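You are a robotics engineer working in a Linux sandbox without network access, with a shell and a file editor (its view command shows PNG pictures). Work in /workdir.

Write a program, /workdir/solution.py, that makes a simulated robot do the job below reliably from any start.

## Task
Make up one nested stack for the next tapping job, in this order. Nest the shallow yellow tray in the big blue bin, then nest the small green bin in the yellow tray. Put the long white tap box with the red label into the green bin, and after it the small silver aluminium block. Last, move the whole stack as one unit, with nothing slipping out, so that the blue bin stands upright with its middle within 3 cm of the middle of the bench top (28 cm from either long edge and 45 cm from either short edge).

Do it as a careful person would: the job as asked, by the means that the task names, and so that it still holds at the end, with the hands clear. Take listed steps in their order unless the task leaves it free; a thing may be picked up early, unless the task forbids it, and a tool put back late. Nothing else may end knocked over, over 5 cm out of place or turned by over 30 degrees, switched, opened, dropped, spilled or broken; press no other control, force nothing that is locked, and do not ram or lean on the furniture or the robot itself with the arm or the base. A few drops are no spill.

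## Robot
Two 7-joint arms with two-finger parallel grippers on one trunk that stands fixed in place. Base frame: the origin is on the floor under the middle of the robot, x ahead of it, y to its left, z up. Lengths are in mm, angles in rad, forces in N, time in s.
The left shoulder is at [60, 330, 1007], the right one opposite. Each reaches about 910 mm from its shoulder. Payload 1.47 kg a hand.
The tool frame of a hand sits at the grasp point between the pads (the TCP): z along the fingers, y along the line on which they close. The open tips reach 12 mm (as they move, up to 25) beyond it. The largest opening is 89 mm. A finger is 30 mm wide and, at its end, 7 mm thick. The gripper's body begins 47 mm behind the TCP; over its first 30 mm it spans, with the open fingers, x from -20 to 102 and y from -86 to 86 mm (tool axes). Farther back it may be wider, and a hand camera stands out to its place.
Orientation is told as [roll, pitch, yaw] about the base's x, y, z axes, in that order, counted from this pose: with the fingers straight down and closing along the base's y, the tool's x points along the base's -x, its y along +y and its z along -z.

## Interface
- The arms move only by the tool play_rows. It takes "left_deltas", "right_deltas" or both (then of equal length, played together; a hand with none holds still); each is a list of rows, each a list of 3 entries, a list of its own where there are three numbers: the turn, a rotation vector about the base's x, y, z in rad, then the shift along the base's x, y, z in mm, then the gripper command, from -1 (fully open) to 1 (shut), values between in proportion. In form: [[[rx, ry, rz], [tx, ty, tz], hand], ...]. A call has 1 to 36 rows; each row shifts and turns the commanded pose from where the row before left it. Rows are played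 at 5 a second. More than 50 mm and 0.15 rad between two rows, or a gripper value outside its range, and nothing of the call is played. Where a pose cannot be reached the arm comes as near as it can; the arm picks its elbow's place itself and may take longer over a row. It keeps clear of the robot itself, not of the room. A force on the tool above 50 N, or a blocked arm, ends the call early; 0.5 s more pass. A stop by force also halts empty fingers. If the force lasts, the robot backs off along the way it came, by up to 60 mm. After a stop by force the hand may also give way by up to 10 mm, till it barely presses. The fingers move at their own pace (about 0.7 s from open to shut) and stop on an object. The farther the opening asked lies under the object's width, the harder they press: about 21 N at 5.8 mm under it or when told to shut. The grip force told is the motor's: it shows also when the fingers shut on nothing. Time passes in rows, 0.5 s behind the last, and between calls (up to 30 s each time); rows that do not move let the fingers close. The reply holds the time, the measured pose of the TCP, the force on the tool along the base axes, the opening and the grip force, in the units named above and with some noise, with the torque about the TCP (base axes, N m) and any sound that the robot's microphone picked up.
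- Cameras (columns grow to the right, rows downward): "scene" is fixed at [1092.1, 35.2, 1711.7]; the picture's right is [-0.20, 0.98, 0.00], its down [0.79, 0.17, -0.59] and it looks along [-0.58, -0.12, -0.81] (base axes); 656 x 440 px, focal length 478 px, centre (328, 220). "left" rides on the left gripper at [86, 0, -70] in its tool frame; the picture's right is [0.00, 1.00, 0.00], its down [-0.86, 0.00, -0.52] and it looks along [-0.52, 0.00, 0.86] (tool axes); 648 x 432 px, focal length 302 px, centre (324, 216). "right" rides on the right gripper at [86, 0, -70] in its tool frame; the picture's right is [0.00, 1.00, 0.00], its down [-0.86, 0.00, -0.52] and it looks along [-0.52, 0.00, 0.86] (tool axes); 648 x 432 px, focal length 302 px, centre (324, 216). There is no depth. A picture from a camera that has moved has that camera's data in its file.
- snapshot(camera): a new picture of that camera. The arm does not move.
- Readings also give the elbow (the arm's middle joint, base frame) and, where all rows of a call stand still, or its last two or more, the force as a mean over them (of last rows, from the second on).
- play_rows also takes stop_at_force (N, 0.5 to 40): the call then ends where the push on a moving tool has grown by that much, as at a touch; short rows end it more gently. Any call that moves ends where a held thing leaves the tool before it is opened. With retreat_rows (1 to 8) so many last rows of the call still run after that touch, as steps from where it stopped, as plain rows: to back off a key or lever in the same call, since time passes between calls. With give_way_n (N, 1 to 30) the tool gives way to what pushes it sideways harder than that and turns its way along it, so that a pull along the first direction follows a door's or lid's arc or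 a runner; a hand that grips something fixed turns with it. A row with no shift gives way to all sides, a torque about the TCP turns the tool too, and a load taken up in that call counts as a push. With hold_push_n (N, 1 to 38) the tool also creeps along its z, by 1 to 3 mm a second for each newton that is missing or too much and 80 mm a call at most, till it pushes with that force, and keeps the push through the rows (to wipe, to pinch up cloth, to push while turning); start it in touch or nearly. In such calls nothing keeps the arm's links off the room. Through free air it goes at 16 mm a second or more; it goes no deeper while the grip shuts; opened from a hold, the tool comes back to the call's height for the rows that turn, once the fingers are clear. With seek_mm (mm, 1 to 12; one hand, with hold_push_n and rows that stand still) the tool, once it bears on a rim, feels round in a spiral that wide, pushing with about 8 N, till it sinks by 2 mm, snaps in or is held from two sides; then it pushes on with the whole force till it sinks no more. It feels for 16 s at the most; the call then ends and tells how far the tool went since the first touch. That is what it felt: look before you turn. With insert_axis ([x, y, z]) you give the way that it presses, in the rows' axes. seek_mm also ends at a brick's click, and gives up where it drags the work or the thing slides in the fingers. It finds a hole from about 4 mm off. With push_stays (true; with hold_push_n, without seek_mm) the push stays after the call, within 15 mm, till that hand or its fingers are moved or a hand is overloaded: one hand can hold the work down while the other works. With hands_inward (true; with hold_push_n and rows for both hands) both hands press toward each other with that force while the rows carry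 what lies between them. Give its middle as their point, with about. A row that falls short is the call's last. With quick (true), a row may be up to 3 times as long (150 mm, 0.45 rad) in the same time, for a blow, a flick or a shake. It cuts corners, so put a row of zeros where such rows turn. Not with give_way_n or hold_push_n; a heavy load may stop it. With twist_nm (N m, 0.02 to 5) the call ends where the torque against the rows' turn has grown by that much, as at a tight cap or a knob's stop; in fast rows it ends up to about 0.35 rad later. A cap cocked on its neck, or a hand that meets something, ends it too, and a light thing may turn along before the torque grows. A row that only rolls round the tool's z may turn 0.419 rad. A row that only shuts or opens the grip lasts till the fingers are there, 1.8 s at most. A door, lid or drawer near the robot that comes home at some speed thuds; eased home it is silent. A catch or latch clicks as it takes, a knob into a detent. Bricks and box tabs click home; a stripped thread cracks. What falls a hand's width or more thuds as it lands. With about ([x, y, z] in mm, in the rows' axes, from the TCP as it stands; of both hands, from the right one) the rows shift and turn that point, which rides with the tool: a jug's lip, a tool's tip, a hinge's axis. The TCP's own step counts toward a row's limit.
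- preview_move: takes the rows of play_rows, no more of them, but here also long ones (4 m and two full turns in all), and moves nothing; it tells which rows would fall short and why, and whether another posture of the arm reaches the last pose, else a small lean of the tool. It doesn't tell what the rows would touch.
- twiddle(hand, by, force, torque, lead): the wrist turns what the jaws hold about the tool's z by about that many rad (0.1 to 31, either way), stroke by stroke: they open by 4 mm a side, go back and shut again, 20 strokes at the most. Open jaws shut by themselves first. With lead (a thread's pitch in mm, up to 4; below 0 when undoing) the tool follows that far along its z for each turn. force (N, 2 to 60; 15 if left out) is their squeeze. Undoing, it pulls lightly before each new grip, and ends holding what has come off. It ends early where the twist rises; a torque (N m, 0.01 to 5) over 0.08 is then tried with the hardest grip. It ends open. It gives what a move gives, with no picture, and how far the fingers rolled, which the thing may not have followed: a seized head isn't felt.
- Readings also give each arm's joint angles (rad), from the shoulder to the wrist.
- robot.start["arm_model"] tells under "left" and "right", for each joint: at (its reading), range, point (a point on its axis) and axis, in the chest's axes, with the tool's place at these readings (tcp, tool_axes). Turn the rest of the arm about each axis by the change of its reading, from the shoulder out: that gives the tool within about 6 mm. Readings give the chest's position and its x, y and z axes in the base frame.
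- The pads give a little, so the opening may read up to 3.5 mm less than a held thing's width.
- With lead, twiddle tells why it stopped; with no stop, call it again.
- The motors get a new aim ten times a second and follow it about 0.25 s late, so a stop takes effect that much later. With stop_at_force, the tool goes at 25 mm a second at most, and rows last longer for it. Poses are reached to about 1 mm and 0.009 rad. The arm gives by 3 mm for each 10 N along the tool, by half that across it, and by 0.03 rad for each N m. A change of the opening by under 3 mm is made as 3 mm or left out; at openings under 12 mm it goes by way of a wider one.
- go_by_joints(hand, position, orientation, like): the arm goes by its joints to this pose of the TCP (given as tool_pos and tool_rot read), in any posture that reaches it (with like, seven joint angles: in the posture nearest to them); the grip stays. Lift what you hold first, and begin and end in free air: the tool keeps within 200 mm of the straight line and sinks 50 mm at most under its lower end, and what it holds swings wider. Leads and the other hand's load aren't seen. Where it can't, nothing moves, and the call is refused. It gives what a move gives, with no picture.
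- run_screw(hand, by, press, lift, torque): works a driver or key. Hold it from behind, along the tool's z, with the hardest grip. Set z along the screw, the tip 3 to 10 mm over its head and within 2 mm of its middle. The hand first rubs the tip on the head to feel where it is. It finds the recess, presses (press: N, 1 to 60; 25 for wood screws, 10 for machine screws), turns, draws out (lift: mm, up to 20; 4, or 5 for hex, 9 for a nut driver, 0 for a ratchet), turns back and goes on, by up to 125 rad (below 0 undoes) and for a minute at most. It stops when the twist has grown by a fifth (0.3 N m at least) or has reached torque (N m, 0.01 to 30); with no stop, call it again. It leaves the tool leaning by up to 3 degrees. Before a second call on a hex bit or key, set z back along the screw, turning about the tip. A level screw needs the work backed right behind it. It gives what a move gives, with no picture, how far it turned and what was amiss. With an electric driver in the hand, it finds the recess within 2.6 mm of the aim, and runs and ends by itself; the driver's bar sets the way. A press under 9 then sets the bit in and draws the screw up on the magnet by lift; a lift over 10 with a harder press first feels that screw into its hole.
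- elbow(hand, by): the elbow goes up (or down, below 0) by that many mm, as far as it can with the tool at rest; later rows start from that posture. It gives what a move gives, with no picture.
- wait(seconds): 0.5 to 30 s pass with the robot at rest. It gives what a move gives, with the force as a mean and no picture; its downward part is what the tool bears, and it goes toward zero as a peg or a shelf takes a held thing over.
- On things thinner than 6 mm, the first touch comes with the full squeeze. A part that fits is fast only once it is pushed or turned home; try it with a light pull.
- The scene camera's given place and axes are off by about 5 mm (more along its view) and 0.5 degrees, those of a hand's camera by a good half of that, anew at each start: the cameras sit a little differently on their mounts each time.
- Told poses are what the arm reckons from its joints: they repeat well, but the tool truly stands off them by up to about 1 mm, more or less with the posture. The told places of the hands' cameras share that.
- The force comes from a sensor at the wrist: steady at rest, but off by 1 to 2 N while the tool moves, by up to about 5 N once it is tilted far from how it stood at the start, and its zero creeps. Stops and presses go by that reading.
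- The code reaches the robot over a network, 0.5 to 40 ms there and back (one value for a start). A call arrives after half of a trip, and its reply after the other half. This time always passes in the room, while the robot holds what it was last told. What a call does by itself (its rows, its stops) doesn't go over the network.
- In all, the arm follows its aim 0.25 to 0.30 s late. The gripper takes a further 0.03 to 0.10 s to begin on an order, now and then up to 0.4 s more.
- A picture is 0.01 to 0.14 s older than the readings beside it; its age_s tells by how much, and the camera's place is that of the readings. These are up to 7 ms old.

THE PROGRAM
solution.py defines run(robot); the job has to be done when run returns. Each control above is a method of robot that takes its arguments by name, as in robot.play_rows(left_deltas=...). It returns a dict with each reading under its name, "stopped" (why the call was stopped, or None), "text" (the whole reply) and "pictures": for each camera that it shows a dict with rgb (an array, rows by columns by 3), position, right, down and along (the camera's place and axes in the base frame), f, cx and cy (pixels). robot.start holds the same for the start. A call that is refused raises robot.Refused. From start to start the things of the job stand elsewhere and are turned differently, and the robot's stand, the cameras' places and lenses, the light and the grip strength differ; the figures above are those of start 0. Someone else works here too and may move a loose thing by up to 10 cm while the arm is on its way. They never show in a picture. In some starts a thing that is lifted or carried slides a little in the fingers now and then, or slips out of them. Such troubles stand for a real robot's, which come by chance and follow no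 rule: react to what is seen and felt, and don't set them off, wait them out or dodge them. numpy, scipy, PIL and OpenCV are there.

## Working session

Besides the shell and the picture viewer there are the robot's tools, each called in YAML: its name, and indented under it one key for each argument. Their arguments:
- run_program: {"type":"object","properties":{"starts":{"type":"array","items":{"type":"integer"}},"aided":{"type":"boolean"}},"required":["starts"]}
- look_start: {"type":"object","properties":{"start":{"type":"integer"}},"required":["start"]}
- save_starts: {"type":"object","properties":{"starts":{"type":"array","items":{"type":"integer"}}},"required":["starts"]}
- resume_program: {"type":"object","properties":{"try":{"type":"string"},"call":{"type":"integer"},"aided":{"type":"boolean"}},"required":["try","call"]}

Start 0 reads:
t: 0.0
left_tool_pos: [379.4, 98.7, 1114.7]
left_tool_rot: [0.0, 0.0, 0.002]
left_contact_force: [0.0, 0.0, 0.0]
left_torque: [0.0, 0.0, 0.0]
left_grip_width: 88.8
left_finger_force: 0.0
left_joint angles: [0.855, -0.278, -0.19, 1.899, -0.052, 1.515, -2.464]
left_elbow: [47.0, 360.0, 1303.0]
right_tool_pos: [333.5, -623.0, 1119.1]
right_tool_rot: [0.0, 0.0, 0.0]
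right_contact_force: [0.0, 0.0, 0.0]
right_torque: [0.0, 0.0, 0.0]
right_grip_width: 88.8
right_finger_force: 0.1
right_joint angles: [-0.668, -0.251, -0.127, 1.864, -0.031, 1.525, 2.351]
right_elbow: [38.0, -322.1, 1303.8]
chest position: [-0.1, -0.1, 1006.9]
chest axes: [[1.0, 0.0, 0.0], [0.0, 1.0, 0.0], [0.0, 0.0, 1.0]]
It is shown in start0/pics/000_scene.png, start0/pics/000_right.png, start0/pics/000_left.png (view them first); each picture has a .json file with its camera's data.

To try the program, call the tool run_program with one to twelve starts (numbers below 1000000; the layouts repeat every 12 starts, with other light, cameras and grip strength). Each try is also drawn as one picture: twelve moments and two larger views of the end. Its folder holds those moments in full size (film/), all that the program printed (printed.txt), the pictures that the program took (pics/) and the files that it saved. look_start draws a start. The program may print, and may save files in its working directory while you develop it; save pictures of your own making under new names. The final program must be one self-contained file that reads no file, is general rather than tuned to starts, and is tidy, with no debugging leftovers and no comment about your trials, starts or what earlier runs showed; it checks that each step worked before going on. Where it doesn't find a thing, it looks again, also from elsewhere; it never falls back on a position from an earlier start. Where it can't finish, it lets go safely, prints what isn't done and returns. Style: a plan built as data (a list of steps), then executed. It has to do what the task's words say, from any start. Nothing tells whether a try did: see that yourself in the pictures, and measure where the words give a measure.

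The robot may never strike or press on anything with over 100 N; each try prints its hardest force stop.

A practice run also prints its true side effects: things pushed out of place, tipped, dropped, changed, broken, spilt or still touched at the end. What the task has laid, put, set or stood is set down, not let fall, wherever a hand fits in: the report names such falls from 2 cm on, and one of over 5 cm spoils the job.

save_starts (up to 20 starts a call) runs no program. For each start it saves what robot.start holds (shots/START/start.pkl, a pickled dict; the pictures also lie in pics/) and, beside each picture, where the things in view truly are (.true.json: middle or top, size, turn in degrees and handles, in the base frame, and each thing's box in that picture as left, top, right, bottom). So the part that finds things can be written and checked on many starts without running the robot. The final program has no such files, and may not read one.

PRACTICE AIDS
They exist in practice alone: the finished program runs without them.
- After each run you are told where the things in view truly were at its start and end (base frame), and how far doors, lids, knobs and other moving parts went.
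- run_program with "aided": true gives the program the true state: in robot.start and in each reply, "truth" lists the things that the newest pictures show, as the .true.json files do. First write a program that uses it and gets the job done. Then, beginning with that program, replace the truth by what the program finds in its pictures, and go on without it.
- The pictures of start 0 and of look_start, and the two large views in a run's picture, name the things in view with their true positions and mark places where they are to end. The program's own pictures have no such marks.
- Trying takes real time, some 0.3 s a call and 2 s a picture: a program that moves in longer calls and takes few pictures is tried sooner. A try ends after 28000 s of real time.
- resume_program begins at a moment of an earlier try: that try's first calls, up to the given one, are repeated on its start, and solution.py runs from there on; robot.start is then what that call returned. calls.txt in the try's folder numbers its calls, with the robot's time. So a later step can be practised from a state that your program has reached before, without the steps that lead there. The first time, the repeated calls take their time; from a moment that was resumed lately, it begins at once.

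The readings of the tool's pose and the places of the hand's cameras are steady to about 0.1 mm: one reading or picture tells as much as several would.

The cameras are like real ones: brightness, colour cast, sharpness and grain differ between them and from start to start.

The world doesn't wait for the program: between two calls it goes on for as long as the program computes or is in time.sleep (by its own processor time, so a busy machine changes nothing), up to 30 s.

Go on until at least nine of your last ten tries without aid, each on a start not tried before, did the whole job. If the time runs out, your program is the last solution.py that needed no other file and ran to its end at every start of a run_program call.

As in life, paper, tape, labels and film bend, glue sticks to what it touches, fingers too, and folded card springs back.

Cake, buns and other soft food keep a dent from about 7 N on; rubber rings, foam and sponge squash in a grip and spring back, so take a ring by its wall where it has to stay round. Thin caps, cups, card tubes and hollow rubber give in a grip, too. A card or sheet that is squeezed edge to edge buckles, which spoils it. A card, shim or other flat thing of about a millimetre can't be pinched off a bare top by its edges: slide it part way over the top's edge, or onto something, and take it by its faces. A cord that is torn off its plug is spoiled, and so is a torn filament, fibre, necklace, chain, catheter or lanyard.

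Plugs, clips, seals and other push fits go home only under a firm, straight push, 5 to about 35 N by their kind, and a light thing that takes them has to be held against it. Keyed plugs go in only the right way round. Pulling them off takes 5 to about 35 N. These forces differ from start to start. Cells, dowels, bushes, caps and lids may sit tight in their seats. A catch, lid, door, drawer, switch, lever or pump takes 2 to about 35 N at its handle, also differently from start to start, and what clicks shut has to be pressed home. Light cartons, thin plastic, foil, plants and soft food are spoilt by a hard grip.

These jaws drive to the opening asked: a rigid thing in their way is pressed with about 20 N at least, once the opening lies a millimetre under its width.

```bash
cd /workdir && ls -laR . | head -50 && cat start0/pics/*.json
```

```text
.:
total 16
drwxr-xr-x  4 agent agent 4096 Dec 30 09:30 .
drwxr-xr-x 22 root  root  4096 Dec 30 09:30 ..
drwxr-xr-x  2 agent agent 4096 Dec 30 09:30 pics
drwxr-xr-x  3 agent agent 4096 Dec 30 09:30 start0

./pics:
total 8
drwxr-xr-x 2 agent agent 4096 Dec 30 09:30 .
drwxr-xr-x 4 agent agent 4096 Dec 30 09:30 ..

./start0:
total 12
drwxr-xr-x 3 agent agent 4096 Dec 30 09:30 .
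drwxr-xr-x 4 agent agent 4096 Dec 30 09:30 ..
drwxr-xr-x 2 agent agent 4096 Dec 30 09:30 pics

./start0/pics:
total 1116
drwxr-xr-x 2 agent agent   4096 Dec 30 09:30 .
drwxr-xr-x 3 agent agent   4096 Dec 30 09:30 ..
-rw-r--r-- 1 agent agent    192 Jan  1  1970 000_left.json
-rw-r--r-- 1 agent agent 346317 Jan  1  1970 000_left.png
-rw-r--r-- 1 agent agent    195 Jan  1  1970 000_right.json
-rw-r--r-- 1 agent agent 342588 Jan  1  1970 000_right.png
-rw-r--r-- 1 agent agent    194 Jan  1  1970 000_scene.json
-rw-r--r-- 1 agent agent 428512 Jan  1  1970 000_scene.png
{"position": [293.0, 98.4, 1184.5], "right": [-0.0013, 1.0, -0.0013], "down": [0.855, 0.0018, 0.5188], "along": [0.5188, -0.0005, -0.855], "f": 301.5, "cx": 324.0, "cy": 216.0, "age_s": 0.026}{"position": [246.9, -622.2, 1189.7], "right": [0.0001, 1.0, -0.0016], "down": [0.8551, 0.0007, 0.5185], "along": [0.5185, -0.0015, -0.8551], "f": 301.5, "cx": 324.0, "cy": 216.0, "age_s": 0.025}{"position": [1092.1, 35.2, 1711.7], "right": [-0.2046, 0.9788, 0.0], "down": [0.7893, 0.165, -0.5914], "along": [-0.5789, -0.121, -0.8064], "f": 478.2, "cx": 328.0, "cy": 220.0, "age_s": 0.034}
```

View /workdir/start0/pics/000_scene.png

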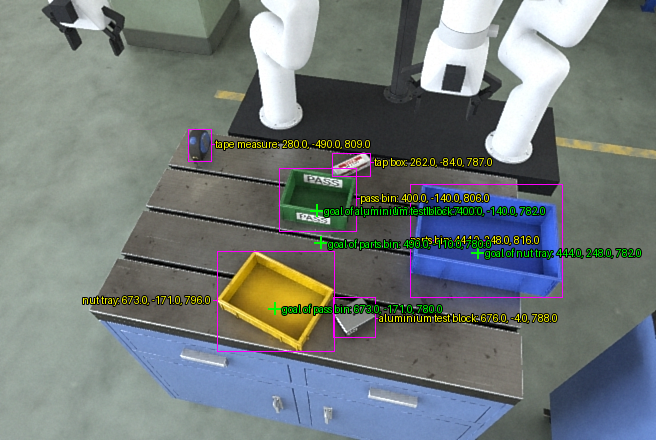

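View /workdir/start0/pics/000_right.png

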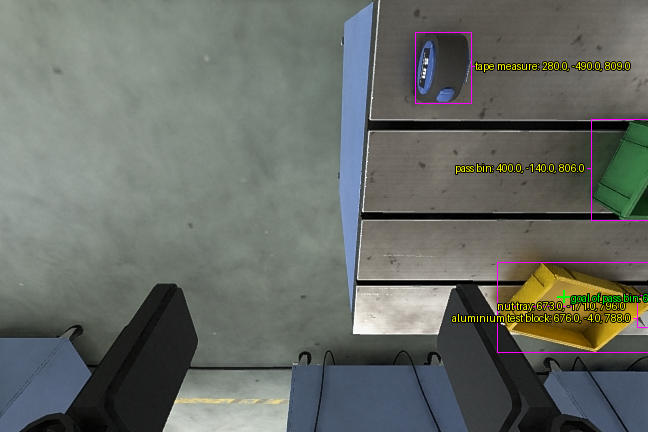

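View /workdir/start0/pics/000_left.png

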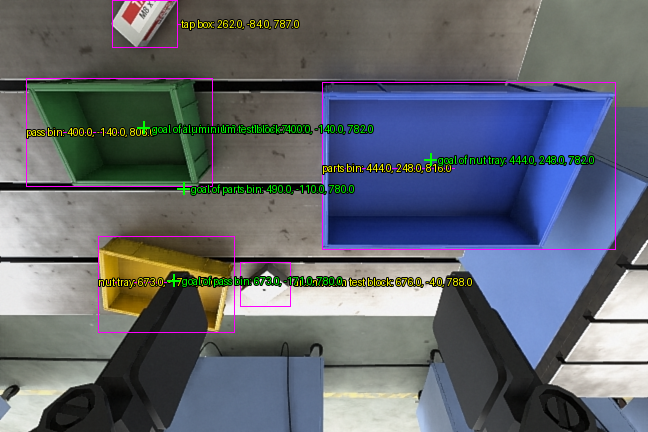

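save_starts:
  starts: [0,1,2,3,4,5,6,7,8,9,10,11,12,13,14,15,16,17,18,19]

```text
shots/0: start.pkl, pics/000_scene.true.json, pics/000_right.true.json, pics/000_left.true.json
shots/1: start.pkl, pics/000_scene.true.json, pics/000_right.true.json, pics/000_left.true.json
shots/2: start.pkl, pics/000_scene.true.json, pics/000_right.true.json, pics/000_left.true.json
shots/3: start.pkl, pics/000_scene.true.json, pics/000_right.true.json, pics/000_left.true.json
shots/4: start.pkl, pics/000_scene.true.json, pics/000_right.true.json, pics/000_left.true.json
shots/5: start.pkl, pics/000_scene.true.json, pics/000_right.true.json, pics/000_left.true.json
shots/6: start.pkl, pics/000_scene.true.json, pics/000_right.true.json, pics/000_left.true.json
shots/7: start.pkl, pics/000_scene.true.json, pics/000_right.true.json, pics/000_left.true.json
shots/8: start.pkl, pics/000_scene.true.json, pics/000_right.true.json, pics/000_left.true.json
shots/9: start.pkl, pics/000_scene.true.json, pics/000_right.true.json, pics/000_left.true.json
shots/10: start.pkl, pics/000_scene.true.json, pics/000_right.true.json, pics/000_left.true.json
shots/11: start.pkl, pics/000_scene.true.json, pics/000_right.true.json, pics/000_left.true.json
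shots/12: start.pkl, pics/000_scene.true.json, pics/000_right.true.json, pics/000_left.true.json
shots/13: start.pkl, pics/000_scene.true.json, pics/000_right.true.json, pics/000_left.true.json
shots/14: start.pkl, pics/000_scene.true.json, pics/000_right.true.json, pics/000_left.true.json
shots/15: start.pkl, pics/000_scene.true.json, pics/000_right.true.json, pics/000_left.true.json
shots/16: start.pkl, pics/000_scene.true.json, pics/000_right.true.json, pics/000_left.true.json
shots/17: start.pkl, pics/000_scene.true.json, pics/000_right.true.json, pics/000_left.true.json
shots/18: start.pkl, pics/000_scene.true.json, pics/000_right.true.json, pics/000_left.true.json
shots/19: start.pkl, pics/000_scene.true.json, pics/000_right.true.json, pics/000_left.true.json
```

```bash
cd /workdir && ls -R shots | head -40; nproc; free -g; python3 -c "import cv2, scipy, numpy; print(cv2.__version__, scipy.__version__, numpy.__version__)"; python3 --version; pip list 2>/dev/null
```

```text
shots:
0
1
10
11
12
13
14
15
16
17
18
19
2
3
4
5
6
7
8
9

shots/0:
pics
start.pkl

shots/0/pics:
000_left.json
000_left.png
000_left.true.json
000_right.json
000_right.png
000_right.true.json
000_scene.json
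000_scene.png
000_scene.true.json

shots/1:
pics
start.pkl
2
               total        used        free      shared  buff/cache   available
Mem:               3           0           3           0           0           3
Swap:              0           0           0
4.12.0 1.16.1 2.3.5
Python 3.13.15
```

```bash
cd /workdir && cat shots/0/pics/000_scene.true.json; echo; cat shots/0/pics/000_left.true.json; echo; python3 -c "
import pickle
s=pickle.load(open('shots/0/start.pkl','rb'))
for k,v in s.items():
    if k=='pictures':
        for c,p in v.items(): print(c,{kk:(vv.shape if hasattr(vv,'shape') and vv.size>10 else vv) for kk,vv in p.items()})
    else: print(k,repr(v))
"
```

```text
{"time_s": 0.0, "things": [{"name": "nut tray", "centre": [673.0, -171.0, 796.0], "size": [192.0, 132.0, 40.0], "yaw": 73.0, "tilt": 0, "foot_top_z": [776.0, 816.0], "box": [217, 251, 334, 351]}, {"name": "parts bin", "centre": [444.0, 248.0, 816.0], "size": [292.0, 192.0, 80.0], "yaw": 90.0, "tilt": 0, "foot_top_z": [776.0, 856.0], "box": [410, 184, 562, 297]}, {"name": "pass bin", "centre": [400.0, -140.0, 806.0], "size": [152.0, 112.0, 60.0], "yaw": 90.0, "tilt": 0, "foot_top_z": [776.0, 836.0], "box": [279, 168, 356, 231]}, {"name": "yellow nut tray", "top": [673.0, -171.0, 780.0], "size": [180.0, 120.0], "yaw": 73.0}, {"name": "tap box", "centre": [262.0, -84.0, 787.0], "size": [100.0, 30.0, 22.0], "yaw": 133.0, "tilt": 0, "foot_top_z": [776.0, 798.0], "box": [332, 153, 370, 176]}, {"name": "aluminium test block", "centre": [676.0, -4.0, 788.0], "size": [70.0, 50.0, 25.0], "yaw": 132.0, "tilt": 0, "foot_top_z": [776.0, 801.0], "box": [333, 297, 375, 337]}, {"name": "first spare bench top", "top": [490.0, -110.0, 776.0], "size": [860.0, 520.0], "yaw": 90.0}, {"name": "tape measure",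 "centre": [280.0, -490.0, 809.0], "size": [72.0, 32.0, 67.0], "yaw": 0.0, "tilt": 1, "foot_top_z": [776.0, 843.0], "box": [188, 129, 211, 161]}]}
{"time_s": 0.0, "things": [{"name": "nut tray", "centre": [673.0, -171.0, 796.0], "size": [192.0, 132.0, 40.0], "yaw": 73.0, "tilt": 0, "foot_top_z": [776.0, 816.0], "box": [98, 236, 234, 332]}, {"name": "parts bin", "centre": [444.0, 248.0, 816.0], "size": [292.0, 192.0, 80.0], "yaw": 90.0, "tilt": 0, "foot_top_z": [776.0, 856.0], "box": [322, 82, 615, 249]}, {"name": "pass bin", "centre": [400.0, -140.0, 806.0], "size": [152.0, 112.0, 60.0], "yaw": 90.0, "tilt": 0, "foot_top_z": [776.0, 836.0], "box": [26, 78, 212, 186]}, {"name": "yellow nut tray", "top": [673.0, -171.0, 780.0], "size": [180.0, 120.0], "yaw": 73.0}, {"name": "tap box", "centre": [262.0, -84.0, 787.0], "size": [100.0, 30.0, 22.0], "yaw": 133.0, "tilt": 0, "foot_top_z": [776.0, 798.0], "box": [112, 0, 177, 47]}, {"name": "aluminium test block", "centre": [676.0, -4.0, 788.0], "size": [70.0, 50.0, 25.0], "yaw": 132.0, "tilt": 0, "foot_top_z": [776.0, 801.0], "box": [240, 262, 290, 306]}, {"name": "first spare bench top", "top": [490.0, -110.0, 776.0], "size": [860.0, 520.0], "yaw": 90.0}, {"name": "tape measure", "centre": [280.0, -490.0, 809.0], "size": [72.0, 32.0, 67.0], "yaw": 0.0, "tilt": 1, "foot_top_z": [776.0, 843.0]}]}
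stopped None
text 't: 0.0\nleft_tool_pos: [379.4, 98.7, 1114.7]\nleft_tool_rot: [0.0, 0.0, 0.002]\nleft_contact_force: [0.0, 0.0, 0.0]\nleft_torque: [0.0, 0.0, 0.0]\nleft_grip_width: 88.8\nleft_finger_force: 0.0\nleft_joint angles: [0.855, -0.278, -0.19, 1.899, -0.052, 1.515, -2.464]\nleft_elbow: [47.0, 360.0, 1303.0]\nright_tool_pos: [333.5, -623.0, 1119.1]\nright_tool_rot: [0.0, 0.0, 0.0]\nright_contact_force: [0.0, 0.0, 0.0]\nright_torque: [0.0, 0.0, 0.0]\nright_grip_width: 88.8\nright_finger_force: 0.1\nright_joint angles: [-0.668, -0.251, -0.127, 1.864, -0.031, 1.525, 2.351]\nright_elbow: [38.0, -322.1, 1303.8]\nchest position: [-0.1, -0.1, 1006.9]\nchest axes: [[1.0, 0.0, 0.0], [0.0, 1.0, 0.0], [0.0, 0.0, 1.0]]'
t 0.0
left_tool_pos [379.4, 98.7, 1114.7]
left_tool_rot [0.0, 0.0, 0.002]
left_contact_force [0.0, 0.0, 0.0]
left_torque [0.0, 0.0, 0.0]
left_grip_width 88.8
left_finger_force 0.0
left_joint angles [0.855, -0.278, -0.19, 1.899, -0.052, 1.515, -2.464]
left_elbow [47.0, 360.0, 1303.0]
right_tool_pos [333.5, -623.0, 1119.1]
right_tool_rot [0.0, 0.0, 0.0]
right_contact_force [0.0, 0.0, 0.0]
right_torque [0.0, 0.0, 0.0]
right_grip_width 88.8
right_finger_force 0.1
right_joint angles [-0.668, -0.251, -0.127, 1.864, -0.031, 1.525, 2.351]
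right_elbow [38.0, -322.1, 1303.8]
chest position [-0.1, -0.1, 1006.9]
chest axes [[1.0, 0.0, 0.0], [0.0, 1.0, 0.0], [0.0, 0.0, 1.0]]
scene {'position': array([1092.1,   35.2, 1711.7]), 'right': array([-0.2046,  0.9788,  0.    ]), 'down': array([ 0.7893,  0.165 , -0.5914]), 'along': array([-0.5789, -0.121 , -0.8064]), 'f': 478.2, 'cx': 328.0, 'cy': 220.0, 'age_s': 0.034, 'rgb': (440, 656, 3)}
right {'position': array([ 246.9, -622.2, 1189.7]), 'right': array([ 1.0e-04,  1.0e+00, -1.6e-03]), 'down': array([8.551e-01, 7.000e-04, 5.185e-01]), 'along': array([ 0.5185, -0.0015, -0.8551]), 'f': 301.5, 'cx': 324.0, 'cy': 216.0, 'age_s': 0.025, 'rgb': (432, 648, 3)}
left {'position': array([ 293. ,   98.4, 1184.5]), 'right': array([-0.0013,  1.    , -0.0013]), 'down': array([0.855 , 0.0018, 0.5188]), 'along': array([ 5.188e-01, -5.000e-04, -8.550e-01]), 'f': 301.5, 'cx': 324.0, 'cy': 216.0, 'age_s': 0.026, 'rgb': (432, 648, 3)}
arm_model {'left': {'at': [0.85573, -0.27786, -0.19007, 1.89857, -0.05253, 1.51582, -2.4651], 'range': [[-3.05433, 3.05433], [-2.02458, 2.05949], [-3.05433, 3.05433], [-0.05236, 3.15905], [-3.05433, 3.05433], [-1.65806, 3.10669], [-3.05433, 3.05433]], 'point': [[60.0, 330.0, 0.0], [60.0, 330.0, 0.0], [7.3, 390.7, 281.8], [47.3, 359.8, 295.9], [320.0, 146.4, 354.5], [320.0, 146.4, 354.5], [379.4, 98.9, 257.5]], 'axis': [[0.0, 0.0, -1.0], [0.755, 0.6557, 0.0], [0.1799, -0.2071, -0.9616], [0.6222, 0.7811, -0.0518], [-0.7792, 0.6243, 0.0546], [0.6253, 0.7804, 0.0005], [-0.0006, -0.0002, 1.0]], 'slides': [False, False, False, False, False, False, False], 'tcp': [379.5, 98.9, 107.7], 'tool_axes': [[-1.0, -0.0011, -0.0006], [-0.0011, 1.0, 0.0002], [0.0006, 0.0002, -1.0]]}, 'right': {'at': [-0.66776, -0.25063, -0.12776, 1.86401, -0.03194, 1.52577, 2.35131], 'range':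 [[-3.05433, 3.05433], [-2.02458, 2.05949], [-3.05433, 3.05433], [-0.05236, 3.15905], [-3.05433, 3.05433], [-1.65806, 3.10669], [-3.05433, 3.05433]], 'point': [[60.0, -330.0, 0.0], [60.0, -330.0, 0.0], [3.0, -285.0, 283.9], [38.4, -321.5, 296.8], [279.9, -568.8, 358.9], [279.9, -568.8, 358.9], [333.3, -622.9, 261.9]], 'axis': [[0.0, 0.0, 1.0], [0.6193, 0.7852, 0.0], [-0.1947, 0.1535, 0.9688], [0.7112, 0.7023, 0.0316], [0.7029, -0.7099, -0.0446], [0.7106, 0.7036, -0.0003], [0.0001, -0.0004, -1.0]], 'slides': [False, False, False, False, False, False, False], 'tcp': [333.4, -622.9, 112.1], 'tool_axes': [[-1.0, -0.0001, -0.0001], [-0.0001, 1.0, -0.0004], [0.0001, -0.0004, -1.0]]}}
```

```bash
cd /workdir && mkdir -p dev && python3 -c "
from PIL import Image
for j in range(2):
    W=Image.new('RGB',(656*3,440*2))
    for i in range(6):
        W.paste(Image.open(f'shots/{j*6+i}/pics/000_scene.png'),((i%3)*656,(i//3)*440))
    W.save(f'dev/m{j}.png')
"
```

```text
(no output)
```

View /workdir/dev/m0.png

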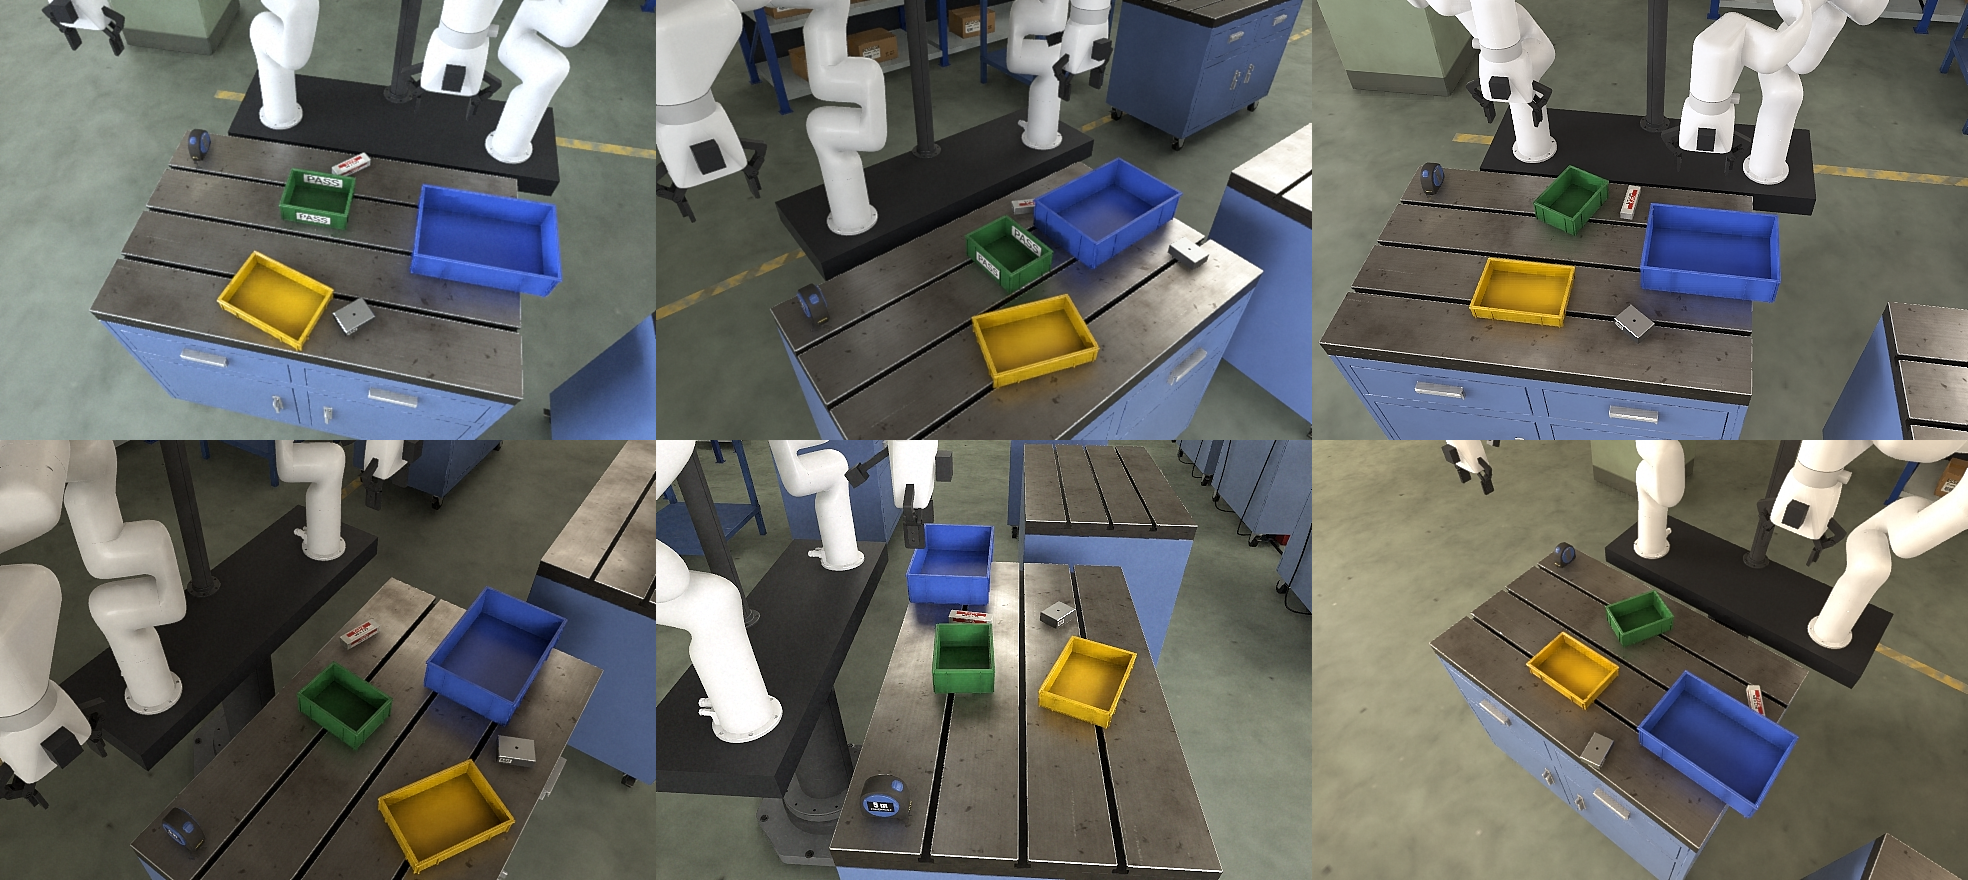

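View /workdir/dev/m1.png

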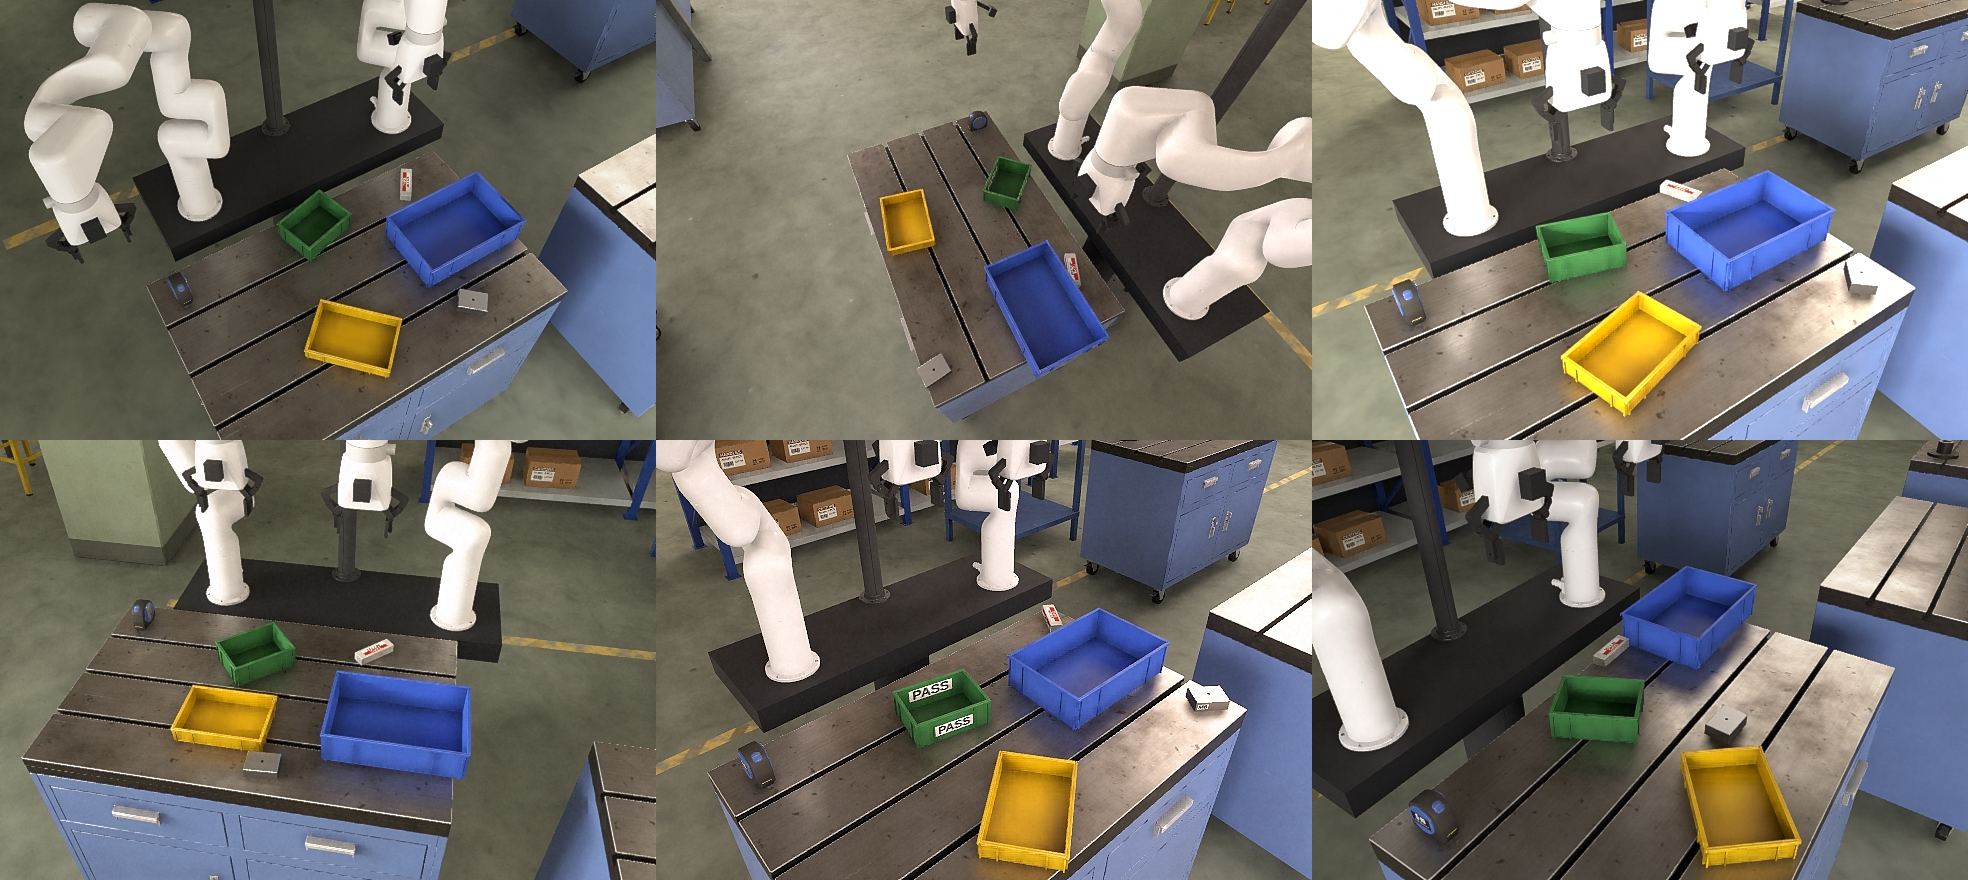

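```bash
cd /workdir && python3 -c "
import json,pickle
for i in range(20):
    T={}
    for c in ['scene','left','right']:
        for t in json.load(open(f'shots/{i}/pics/000_{c}.true.json'))['things']: T[t['name']]=t
    s=pickle.load(open(f'shots/{i}/start.pkl','rb'))
    print(i,s['left_tool_pos'],s['right_tool_pos'],s['chest position'],s['pictures']['scene']['position'],s['pictures']['scene']['f'],s['pictures']['left']['f'], s['arm_model']['left']['point'][0])
    for n,t in sorted(T.items()):
        if n=='yellow nut tray': continue
        print('    ',n,t.get('centre',t.get('top')),t['size'],t['yaw'])
"
```

```text
0 [379.4, 98.7, 1114.7] [333.5, -623.0, 1119.1] [-0.1, -0.1, 1006.9] [1092.1   35.2 1711.7] 478.2 301.5 [60.0, 330.0, 0.0]
     aluminium test block [676.0, -4.0, 788.0] [70.0, 50.0, 25.0] 132.0
     first spare bench top [490.0, -110.0, 776.0] [860.0, 520.0] 90.0
     nut tray [673.0, -171.0, 796.0] [192.0, 132.0, 40.0] 73.0
     parts bin [444.0, 248.0, 816.0] [292.0, 192.0, 80.0] 90.0
     pass bin [400.0, -140.0, 806.0] [152.0, 112.0, 60.0] 90.0
     tap box [262.0, -84.0, 787.0] [100.0, 30.0, 22.0] 133.0
     tape measure [280.0, -490.0, 809.0] [72.0, 32.0, 67.0] 0.0
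1 [371.3, 124.9, 1088.1] [333.2, -623.2, 1103.3] [0.2, -0.1, 1007.0] [1086.3 -694.  1584.2] 515.0 301.5 [60.0, 330.0, 0.0]
     aluminium test block [690.0, 193.0, 788.0] [70.0, 50.0, 25.0] 176.0
     first spare bench top [540.0, -160.0, 776.0] [860.0, 520.0] 90.0
     nut tray [658.0, -247.0, 796.0] [192.0, 132.0, 40.0] 70.0
     parts bin [490.0, 138.0, 816.0] [292.0, 192.0, 80.0] 90.0
     pass bin [456.0, -141.0, 806.0] [152.0, 112.0, 60.0] 0.0
     tap box [343.0, 33.0, 787.0] [100.0, 30.0, 22.0] -118.0
     tape measure [330.0, -540.0, 809.0] [72.0, 32.0, 67.0] 0.0
2 [437.3, 151.0, 1068.9] [393.7, -243.2, 1114.7] [-0.1, 0.0, 1007.0] [1356.7  134.7 1878.4] 604.4 301.5 [60.0, 330.0, 0.0]
     aluminium test block [646.0, 40.0, 788.0] [70.0, 50.0, 25.0] 54.0
     first spare bench top [490.0, -160.0, 776.0] [860.0, 520.0] 90.0
     nut tray [600.0, -210.0, 796.0] [192.0, 132.0, 40.0] 90.0
     parts bin [447.0, 189.0, 816.0] [292.0, 192.0, 80.0] 90.0
     pass bin [315.0, -162.0, 806.0] [152.0, 112.0, 60.0] -23.0
     tap box [284.0, -19.0, 787.0] [100.0, 30.0, 22.0] -5.0
     tape measure [280.0, -540.0, 809.0] [72.0, 32.0, 67.0] 0.0
3 [378.8, 99.6, 1152.9] [324.1, -631.2, 1068.1] [-0.0, 0.1, 1007.0] [ 844.8 -746.6 1735.5] 561.5 301.5 [60.0, 330.0, 0.0]
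     aluminium test block [793.0, -39.0, 788.0] [70.0, 50.0, 25.0] 26.0
     first spare bench top [590.0, -160.0, 776.0] [860.0, 520.0] 90.0
     nut tray [742.0, -245.0, 796.0] [192.0, 132.0, 40.0] -120.0
     parts bin [655.0, 159.0, 816.0] [292.0, 192.0, 80.0] 90.0
     pass bin [459.0, -151.0, 806.0] [152.0, 112.0, 60.0] 175.0
     tap box [363.0, 56.0, 787.0] [100.0, 30.0, 22.0] 73.0
     tape measure [380.0, -540.0, 809.0] [72.0, 32.0, 67.0] 0.0
4 [380.3, 91.4, 1155.6] [404.6, -225.2, 1099.7] [0.0, 0.1, 1006.9] [ 541.6 -988.9 1447.9] 497.7 301.5 [60.0, 330.0, 0.0]
     aluminium test block [674.0, 9.0, 788.0] [70.0, 50.0, 25.0] 49.0
     first spare bench top [590.0, -160.0, 776.0] [860.0, 520.0] 90.0
     nut tray [720.0, -230.0, 796.0] [192.0, 132.0, 40.0] -113.0
     parts bin [408.0, 202.0, 816.0] [292.0, 192.0, 80.0] 90.0
     pass bin [469.0, -191.0, 806.0] [152.0, 112.0, 60.0] -85.0
     tap box [470.0, -21.0, 787.0] [100.0, 30.0, 22.0] -7.0
     tape measure [380.0, -540.0, 809.0] [72.0, 32.0, 67.0] 0.0
5 [340.0, 193.9, 1166.5] [448.8, -669.7, 1047.2] [-0.0, -0.1, 1006.9] [1047.3  354.4 1688.6] 414.4 301.5 [60.0, 330.0, 0.0]
     aluminium test block [785.0, 37.0, 788.0] [70.0, 50.0, 25.0] -169.0
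     first spare bench top [540.0, -110.0, 776.0] [860.0, 520.0] 90.0
     nut tray [650.0, -160.0, 796.0] [192.0, 132.0, 40.0] 90.0
     parts bin [610.0, 246.0, 816.0] [292.0, 192.0, 80.0] 90.0
     pass bin [407.0, -125.0, 806.0] [152.0, 112.0, 60.0] -27.0
     tap box [448.0, 274.0, 787.0] [100.0, 30.0, 22.0] 37.0
     tape measure [330.0, -490.0, 809.0] [72.0, 32.0, 67.0] 0.0
6 [362.9, 147.5, 1172.5] [355.2, -600.5, 1109.1] [-0.1, 0.1, 1007.0] [1171.6 -560.4 2096. ] 604.4 301.5 [60.0, 330.0, 0.0]
     aluminium test block [727.0, 108.0, 788.0] [70.0, 50.0, 25.0] -133.0
     first spare bench top [540.0, -110.0, 776.0] [860.0, 520.0] 90.0
     nut tray [661.0, -194.0, 796.0] [192.0, 132.0, 40.0] 44.0
     parts bin [538.0, 192.0, 816.0] [292.0, 192.0, 80.0] 90.0
     pass bin [337.0, -111.0, 806.0] [152.0, 112.0, 60.0] -75.0
     tap box [334.0, 188.0, 787.0] [100.0, 30.0, 22.0] 144.0
     tape measure [330.0, -490.0, 809.0] [72.0, 32.0, 67.0] 0.0
7 [370.0, 129.7, 1123.9] [331.7, -624.3, 1068.3] [-0.1, 0.0, 1006.9] [ 746.9  417.1 1740. ] 355.9 301.5 [60.0, 330.0, 0.0]
     aluminium test block [791.0, 216.0, 788.0] [70.0, 50.0, 25.0] 8.0
     first spare bench top [540.0, -160.0, 776.0] [860.0, 520.0] 90.0
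     nut tray [713.0, -227.0, 796.0] [192.0, 132.0, 40.0] 81.0
     parts bin [473.0, 190.0, 816.0] [292.0, 192.0, 80.0] 90.0
     pass bin [363.0, -225.0, 806.0] [152.0, 112.0, 60.0] -134.0
     tap box [331.0, 129.0, 787.0] [100.0, 30.0, 22.0] 67.0
     tape measure [330.0, -540.0, 809.0] [72.0, 32.0, 67.0] 0.0
8 [362.7, 146.9, 1080.0] [415.3, -205.0, 1091.2] [-0.0, -0.1, 1007.1] [1180.9 -613.4 1520.5] 559.6 301.5 [60.0, 330.0, 0.0]
     aluminium test block [746.0, 212.0, 788.0] [70.0, 50.0, 25.0] 137.0
     first spare bench top [540.0, -160.0, 776.0] [860.0, 520.0] 90.0
     nut tray [650.0, -262.0, 796.0] [192.0, 132.0, 40.0] -74.0
     parts bin [522.0, 121.0, 816.0] [292.0, 192.0, 80.0] 90.0
     pass bin [370.0, -202.0, 806.0] [152.0, 112.0, 60.0] -106.0
     tap box [300.0, 114.0, 787.0] [100.0, 30.0, 22.0] -157.0
     tape measure [330.0, -540.0, 809.0] [72.0, 32.0, 67.0] 0.0
9 [377.9, 100.3, 1173.0] [335.6, -202.5, 1169.2] [0.2, 0.1, 1006.9] [1474.1  225.1 1780.1] 604.4 301.5 [60.0, 330.0, 0.0]
     aluminium test block [708.0, -49.0, 788.0] [70.0, 50.0, 25.0] -86.0
     first spare bench top [490.0, -110.0, 776.0] [860.0, 520.0] 90.0
     nut tray [600.0, -160.0, 796.0] [192.0, 132.0, 40.0] 90.0
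     parts bin [565.0, 214.0, 816.0] [292.0, 192.0, 80.0] 90.0
     pass bin [387.0, -150.0, 806.0] [152.0, 112.0, 60.0] -50.0
     tap box [305.0, 134.0, 787.0] [100.0, 30.0, 22.0] -47.0
10 [377.7, 104.2, 1134.0] [362.8, -147.0, 1176.4] [0.2, -0.0, 1007.0] [1180.9 -694.7 1535.1] 562.1 301.5 [60.0, 330.0, 0.0]
     aluminium test block [803.0, 244.0, 788.0] [70.0, 50.0, 25.0] 54.0
     first spare bench top [590.0, -160.0, 776.0] [860.0, 520.0] 90.0
     nut tray [766.0, -237.0, 796.0] [192.0, 132.0, 40.0] -52.0
     parts bin [582.0, 122.0, 816.0] [292.0, 192.0, 80.0] 90.0
     pass bin [478.0, -199.0, 806.0] [152.0, 112.0, 60.0] 78.0
     tap box [367.0, 239.0, 787.0] [100.0, 30.0, 22.0] -34.0
11 [338.2, 197.4, 1136.3] [353.2, -168.1, 1137.1] [0.1, 0.0, 1007.0] [ 950.8 -748.2 1479.8] 564.9 301.5 [60.0, 330.0, 0.0]
     aluminium test block [651.0, 8.0, 788.0] [70.0, 50.0, 25.0] -93.0
     first spare bench top [590.0, -60.0, 776.0] [860.0, 520.0] 90.0
     nut tray [747.0, -160.0, 796.0] [192.0, 132.0, 40.0] -50.0
     parts bin [418.0, 294.0, 816.0] [292.0, 192.0, 80.0] 90.0
     pass bin [439.0, -100.0, 806.0] [152.0, 112.0, 60.0] -153.0
     tap box [327.0, 96.0, 787.0] [100.0, 30.0, 22.0] -88.0
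     tape measure [380.0, -440.0, 809.0] [72.0, 32.0, 67.0] 0.0
12 [368.2, 134.0, 1099.3] [333.3, -622.6, 1086.1] [0.2, 0.0, 1007.1] [1465.1 -255.9 1840.7] 604.4 301.5 [60.0, 330.0, 0.0]
     aluminium test block [676.0, -4.0, 788.0] [70.0, 50.0, 25.0] 132.0
     first spare bench top [490.0, -110.0, 776.0] [860.0, 520.0] 90.0
     nut tray [673.0, -171.0, 796.0] [192.0, 132.0, 40.0] 73.0
     parts bin [444.0, 248.0, 816.0] [292.0, 192.0, 80.0] 90.0
     pass bin [400.0, -140.0, 806.0] [152.0, 112.0, 60.0] 90.0
     tap box [262.0, -84.0, 787.0] [100.0, 30.0, 22.0] 133.0
     tape measure [280.0, -490.0, 809.0] [72.0, 32.0, 67.0] 0.0
13 [371.1, 124.9, 1072.1] [392.5, -244.3, 1114.0] [0.1, 0.1, 1007.1] [1182.9 -265.4 1669.2] 603.2 301.5 [60.0, 330.0, 0.0]
     aluminium test block [690.0, 193.0, 788.0] [70.0, 50.0, 25.0] 176.0
     first spare bench top [540.0, -160.0, 776.0] [860.0, 520.0] 90.0
     nut tray [658.0, -247.0, 796.0] [192.0, 132.0, 40.0] 70.0
     parts bin [490.0, 138.0, 816.0] [292.0, 192.0, 80.0] 90.0
     pass bin [456.0, -141.0, 806.0] [152.0, 112.0, 60.0] 0.0
     tap box [343.0, 33.0, 787.0] [100.0, 30.0, 22.0] -118.0
     tape measure [330.0, -540.0, 809.0] [72.0, 32.0, 67.0] 0.0
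14 [376.4, 110.0, 1067.9] [429.1, -239.2, 1146.4] [-0.2, -0.2, 1007.2] [1078.6  344.  1538.7] 426.7 301.5 [60.0, 330.0, 0.0]
     aluminium test block [646.0, 40.0, 788.0] [70.0, 50.0, 25.0] 54.0
     first spare bench top [490.0, -160.0, 776.0] [860.0, 520.0] 90.0
     nut tray [600.0, -210.0, 796.0] [192.0, 132.0, 40.0] 90.0
     parts bin [447.0, 189.0, 816.0] [292.0, 192.0, 80.0] 90.0
     pass bin [315.0, -162.0, 806.0] [152.0, 112.0, 60.0] -23.0
     tap box [284.0, -19.0, 787.0] [100.0, 30.0, 22.0] -5.0
15 [381.2, 92.4, 1086.5] [436.7, -228.7, 1067.2] [0.2, 0.1, 1007.1] [ 864.4 -637.6 1753.4] 591.5 301.5 [60.0, 330.0, 0.0]
     aluminium test block [793.0, -39.0, 788.0] [70.0, 50.0, 25.0] 26.0
     first spare bench top [590.0, -160.0, 776.0] [860.0, 520.0] 90.0
     nut tray [742.0, -245.0, 796.0] [192.0, 132.0, 40.0] -120.0
     parts bin [655.0, 159.0, 816.0] [292.0, 192.0, 80.0] 90.0
     pass bin [459.0, -151.0, 806.0] [152.0, 112.0, 60.0] 175.0
     tap box [363.0, 56.0, 787.0] [100.0, 30.0, 22.0] 73.0
     tape measure [380.0, -540.0, 809.0] [72.0, 32.0, 67.0] 0.0
16 [374.2, 115.6, 1124.7] [328.1, -213.3, 1146.6] [0.0, -0.0, 1006.9] [ 422.7 -807.2 1667.6] 453.8 301.5 [60.0, 330.0, 0.0]
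     aluminium test block [674.0, 9.0, 788.0] [70.0, 50.0, 25.0] 49.0
     first spare bench top [590.0, -160.0, 776.0] [860.0, 520.0] 90.0
     nut tray [720.0, -230.0, 796.0] [192.0, 132.0, 40.0] -113.0
     parts bin [408.0, 202.0, 816.0] [292.0, 192.0, 80.0] 90.0
     pass bin [469.0, -191.0, 806.0] [152.0, 112.0, 60.0] -85.0
     tap box [470.0, -21.0, 787.0] [100.0, 30.0, 22.0] -7.0
17 [362.6, 147.6, 1141.3] [369.8, -130.3, 1172.0] [-0.0, -0.1, 1007.0] [ 944.2  310.3 1771.8] 435.2 301.5 [60.0, 330.0, 0.0]
     aluminium test block [785.0, 37.0, 788.0] [70.0, 50.0, 25.0] -169.0
     first spare bench top [540.0, -110.0, 776.0] [860.0, 520.0] 90.0
     nut tray [650.0, -160.0, 796.0] [192.0, 132.0, 40.0] 90.0
     parts bin [610.0, 246.0, 816.0] [292.0, 192.0, 80.0] 90.0
     pass bin [407.0, -125.0, 806.0] [152.0, 112.0, 60.0] -27.0
     tap box [448.0, 274.0, 787.0] [100.0, 30.0, 22.0] 37.0
18 [352.9, 170.0, 1154.6] [350.6, -174.7, 1122.6] [-0.0, 0.2, 1007.0] [ 927.6 -717.5 1632.8] 582.8 301.5 [60.0, 330.0, 0.0]
     aluminium test block [727.0, 108.0, 788.0] [70.0, 50.0, 25.0] -133.0
     first spare bench top [540.0, -110.0, 776.0] [860.0, 520.0] 90.0
     nut tray [661.0, -194.0, 796.0] [192.0, 132.0, 40.0] 44.0
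     parts bin [538.0, 192.0, 816.0] [292.0, 192.0, 80.0] 90.0
     pass bin [337.0, -111.0, 806.0] [152.0, 112.0, 60.0] -75.0
     tap box [334.0, 188.0, 787.0] [100.0, 30.0, 22.0] 144.0
     tape measure [330.0, -490.0, 809.0] [72.0, 32.0, 67.0] 0.0
19 [365.5, 141.7, 1164.1] [396.8, -237.5, 1068.9] [-0.1, -0.1, 1007.0] [1060.9  -79.  1773.3] 512.2 301.5 [60.0, 330.0, 0.0]
     aluminium test block [791.0, 216.0, 788.0] [70.0, 50.0, 25.0] 8.0
     first spare bench top [540.0, -160.0, 776.0] [860.0, 520.0] 90.0
     nut tray [713.0, -227.0, 796.0] [192.0, 132.0, 40.0] 81.0
     parts bin [473.0, 190.0, 816.0] [292.0, 192.0, 80.0] 90.0
     pass bin [363.0, -225.0, 806.0] [152.0, 112.0, 60.0] -134.0
     tap box [331.0, 129.0, 787.0] [100.0, 30.0, 22.0] 67.0
     tape measure [330.0, -540.0, 809.0] [72.0, 32.0, 67.0] 0.0
```

```bash
cd /workdir && cat > dev/base.py <<'EOF'
import numpy as np, pickle, time
from scipy.spatial.transform import Rotation as Rot
R0 = np.diag([-1.0, 1.0, -1.0])
def rot_of(rpy): return Rot.from_euler('xyz', rpy).as_matrix() @ R0
def rpy_of(R): return Rot.from_matrix(R @ R0).as_euler('xyz')
def down(yaw, tilt=0.0):
    return Rot.from_euler('z', yaw).as_matrix() @ R0 @ Rot.from_euler('y', tilt).as_matrix()
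class H:
    def __init__(s, robot):
        s.r = robot; s.last = robot.start; s.g = {'left': -1.0, 'right': -1.0}; s.log=[]
    def pose(s, h): return np.array(s.last[h+'_tool_pos']), rot_of(s.last[h+'_tool_rot'])
    def upd(s, rep):
        s.last = {**s.last, **rep}; return rep
    def move(s, h, p, R=None, g=None, step=40, turn=0.13, n=None, **kw):
        p0, Ra = s.pose(h)
        if R is None: R = Ra
        if g is not None: s.g[h] = g
        rv = Rot.from_matrix(R @ Ra.T).as_rotvec(); d = np.array(p, float) - p0
        n = n or int(max(1, np.ceil(np.linalg.norm(d)/step), np.ceil(np.linalg.norm(rv)/turn)))
        rows = [[(rv/n).tolist(), (d/n).tolist(), s.g[h]]]*n
        for i in range(0, n, 36):
            rep = s.upd(s.r.play_rows(**{h+'_deltas': rows[i:i+36]}, **kw))
            if rep['stopped']: break
        return rep
    def grip(s, h, w):
        s.g[h] = float(np.clip(1 - 2*w/88.9, -1, 1))
        return s.upd(s.r.play_rows(**{h+'_deltas': [[[0,0,0],[0,0,0],s.g[h]]]}))
    def snap(s, c, tag=''):
        rep = s.r.snapshot(camera=c)
        s.upd(rep); s.log.append((tag, c, dict(s.last)))
        return rep
    def save(s, name='log.pkl'): pickle.dump(s.log, open(name, 'wb'))
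    def truth(s, name):
        for t in s.last['truth']:
            if t['name']==name: return t
EOF
cat dev/base.py > solution.py; cat >> solution.py <<'EOF'
def run(robot):
    h = H(robot)
    print([m for m in dir(robot) if not m.startswith('_')])
    print(robot.start['truth'])
    r = h.move('left', [500, 200, 1050], down(0.5)); print(r['text'], r.keys(), r['pictures'].keys())
    r = h.snap('left','a'); print(r['text'], r.keys())
    print(robot.preview_move(left_deltas=[[[0,0,0],[400,0,0],-1]]))
    print(robot.preview_move(left_deltas=[[[0,0,-1.5],[0,0,0],-1]]))
    print(robot.preview_move(left_deltas=[[[0,0,1.5],[0,0,0],-1]]))
    h.move('left', [470, 248, 960], down(0.5)); h.snap('left','blue')
    h.move('left', [450, 248, 960], down(1.57)); h.snap('left','blue')
    h.move('left', [400, -140, 930], down(1.57)); h.snap('left','green')
    h.move('left', [400, -140, 900], down(0.0)); h.snap('left','green')
    h.move('left', [290, -84, 900], down(0.0)); h.snap('left','tap')
    h.move('left', [660, -4, 900], down(0.0)); h.snap('left','block')
    h.move('left', [640, -4, 860], down(0.0)); h.snap('left','block')
    h.move('left', [500, 100, 1100], down(0.0))
    h.move('right', [620, -200, 1000], down(1.0)); h.snap('right','tray')
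    h.move('right', [670, -170, 900], down(1.0)); h.snap('right','tray')
    h.move('right', [560, -260, 1000], down(1.57))
    h.move('left', [500, 100, 1000], down(0))
    h.move('left', [560, -20, 900], down(1.57))
    h.snap('right','gripper')
    h.grip('left', 30); h.snap('right','gripper'); h.snap('left','f30')
    h.grip('left', 0); h.snap('right','gripper'); h.snap('left','f0')
    h.save()
EOF
```

```text
(no output)
```

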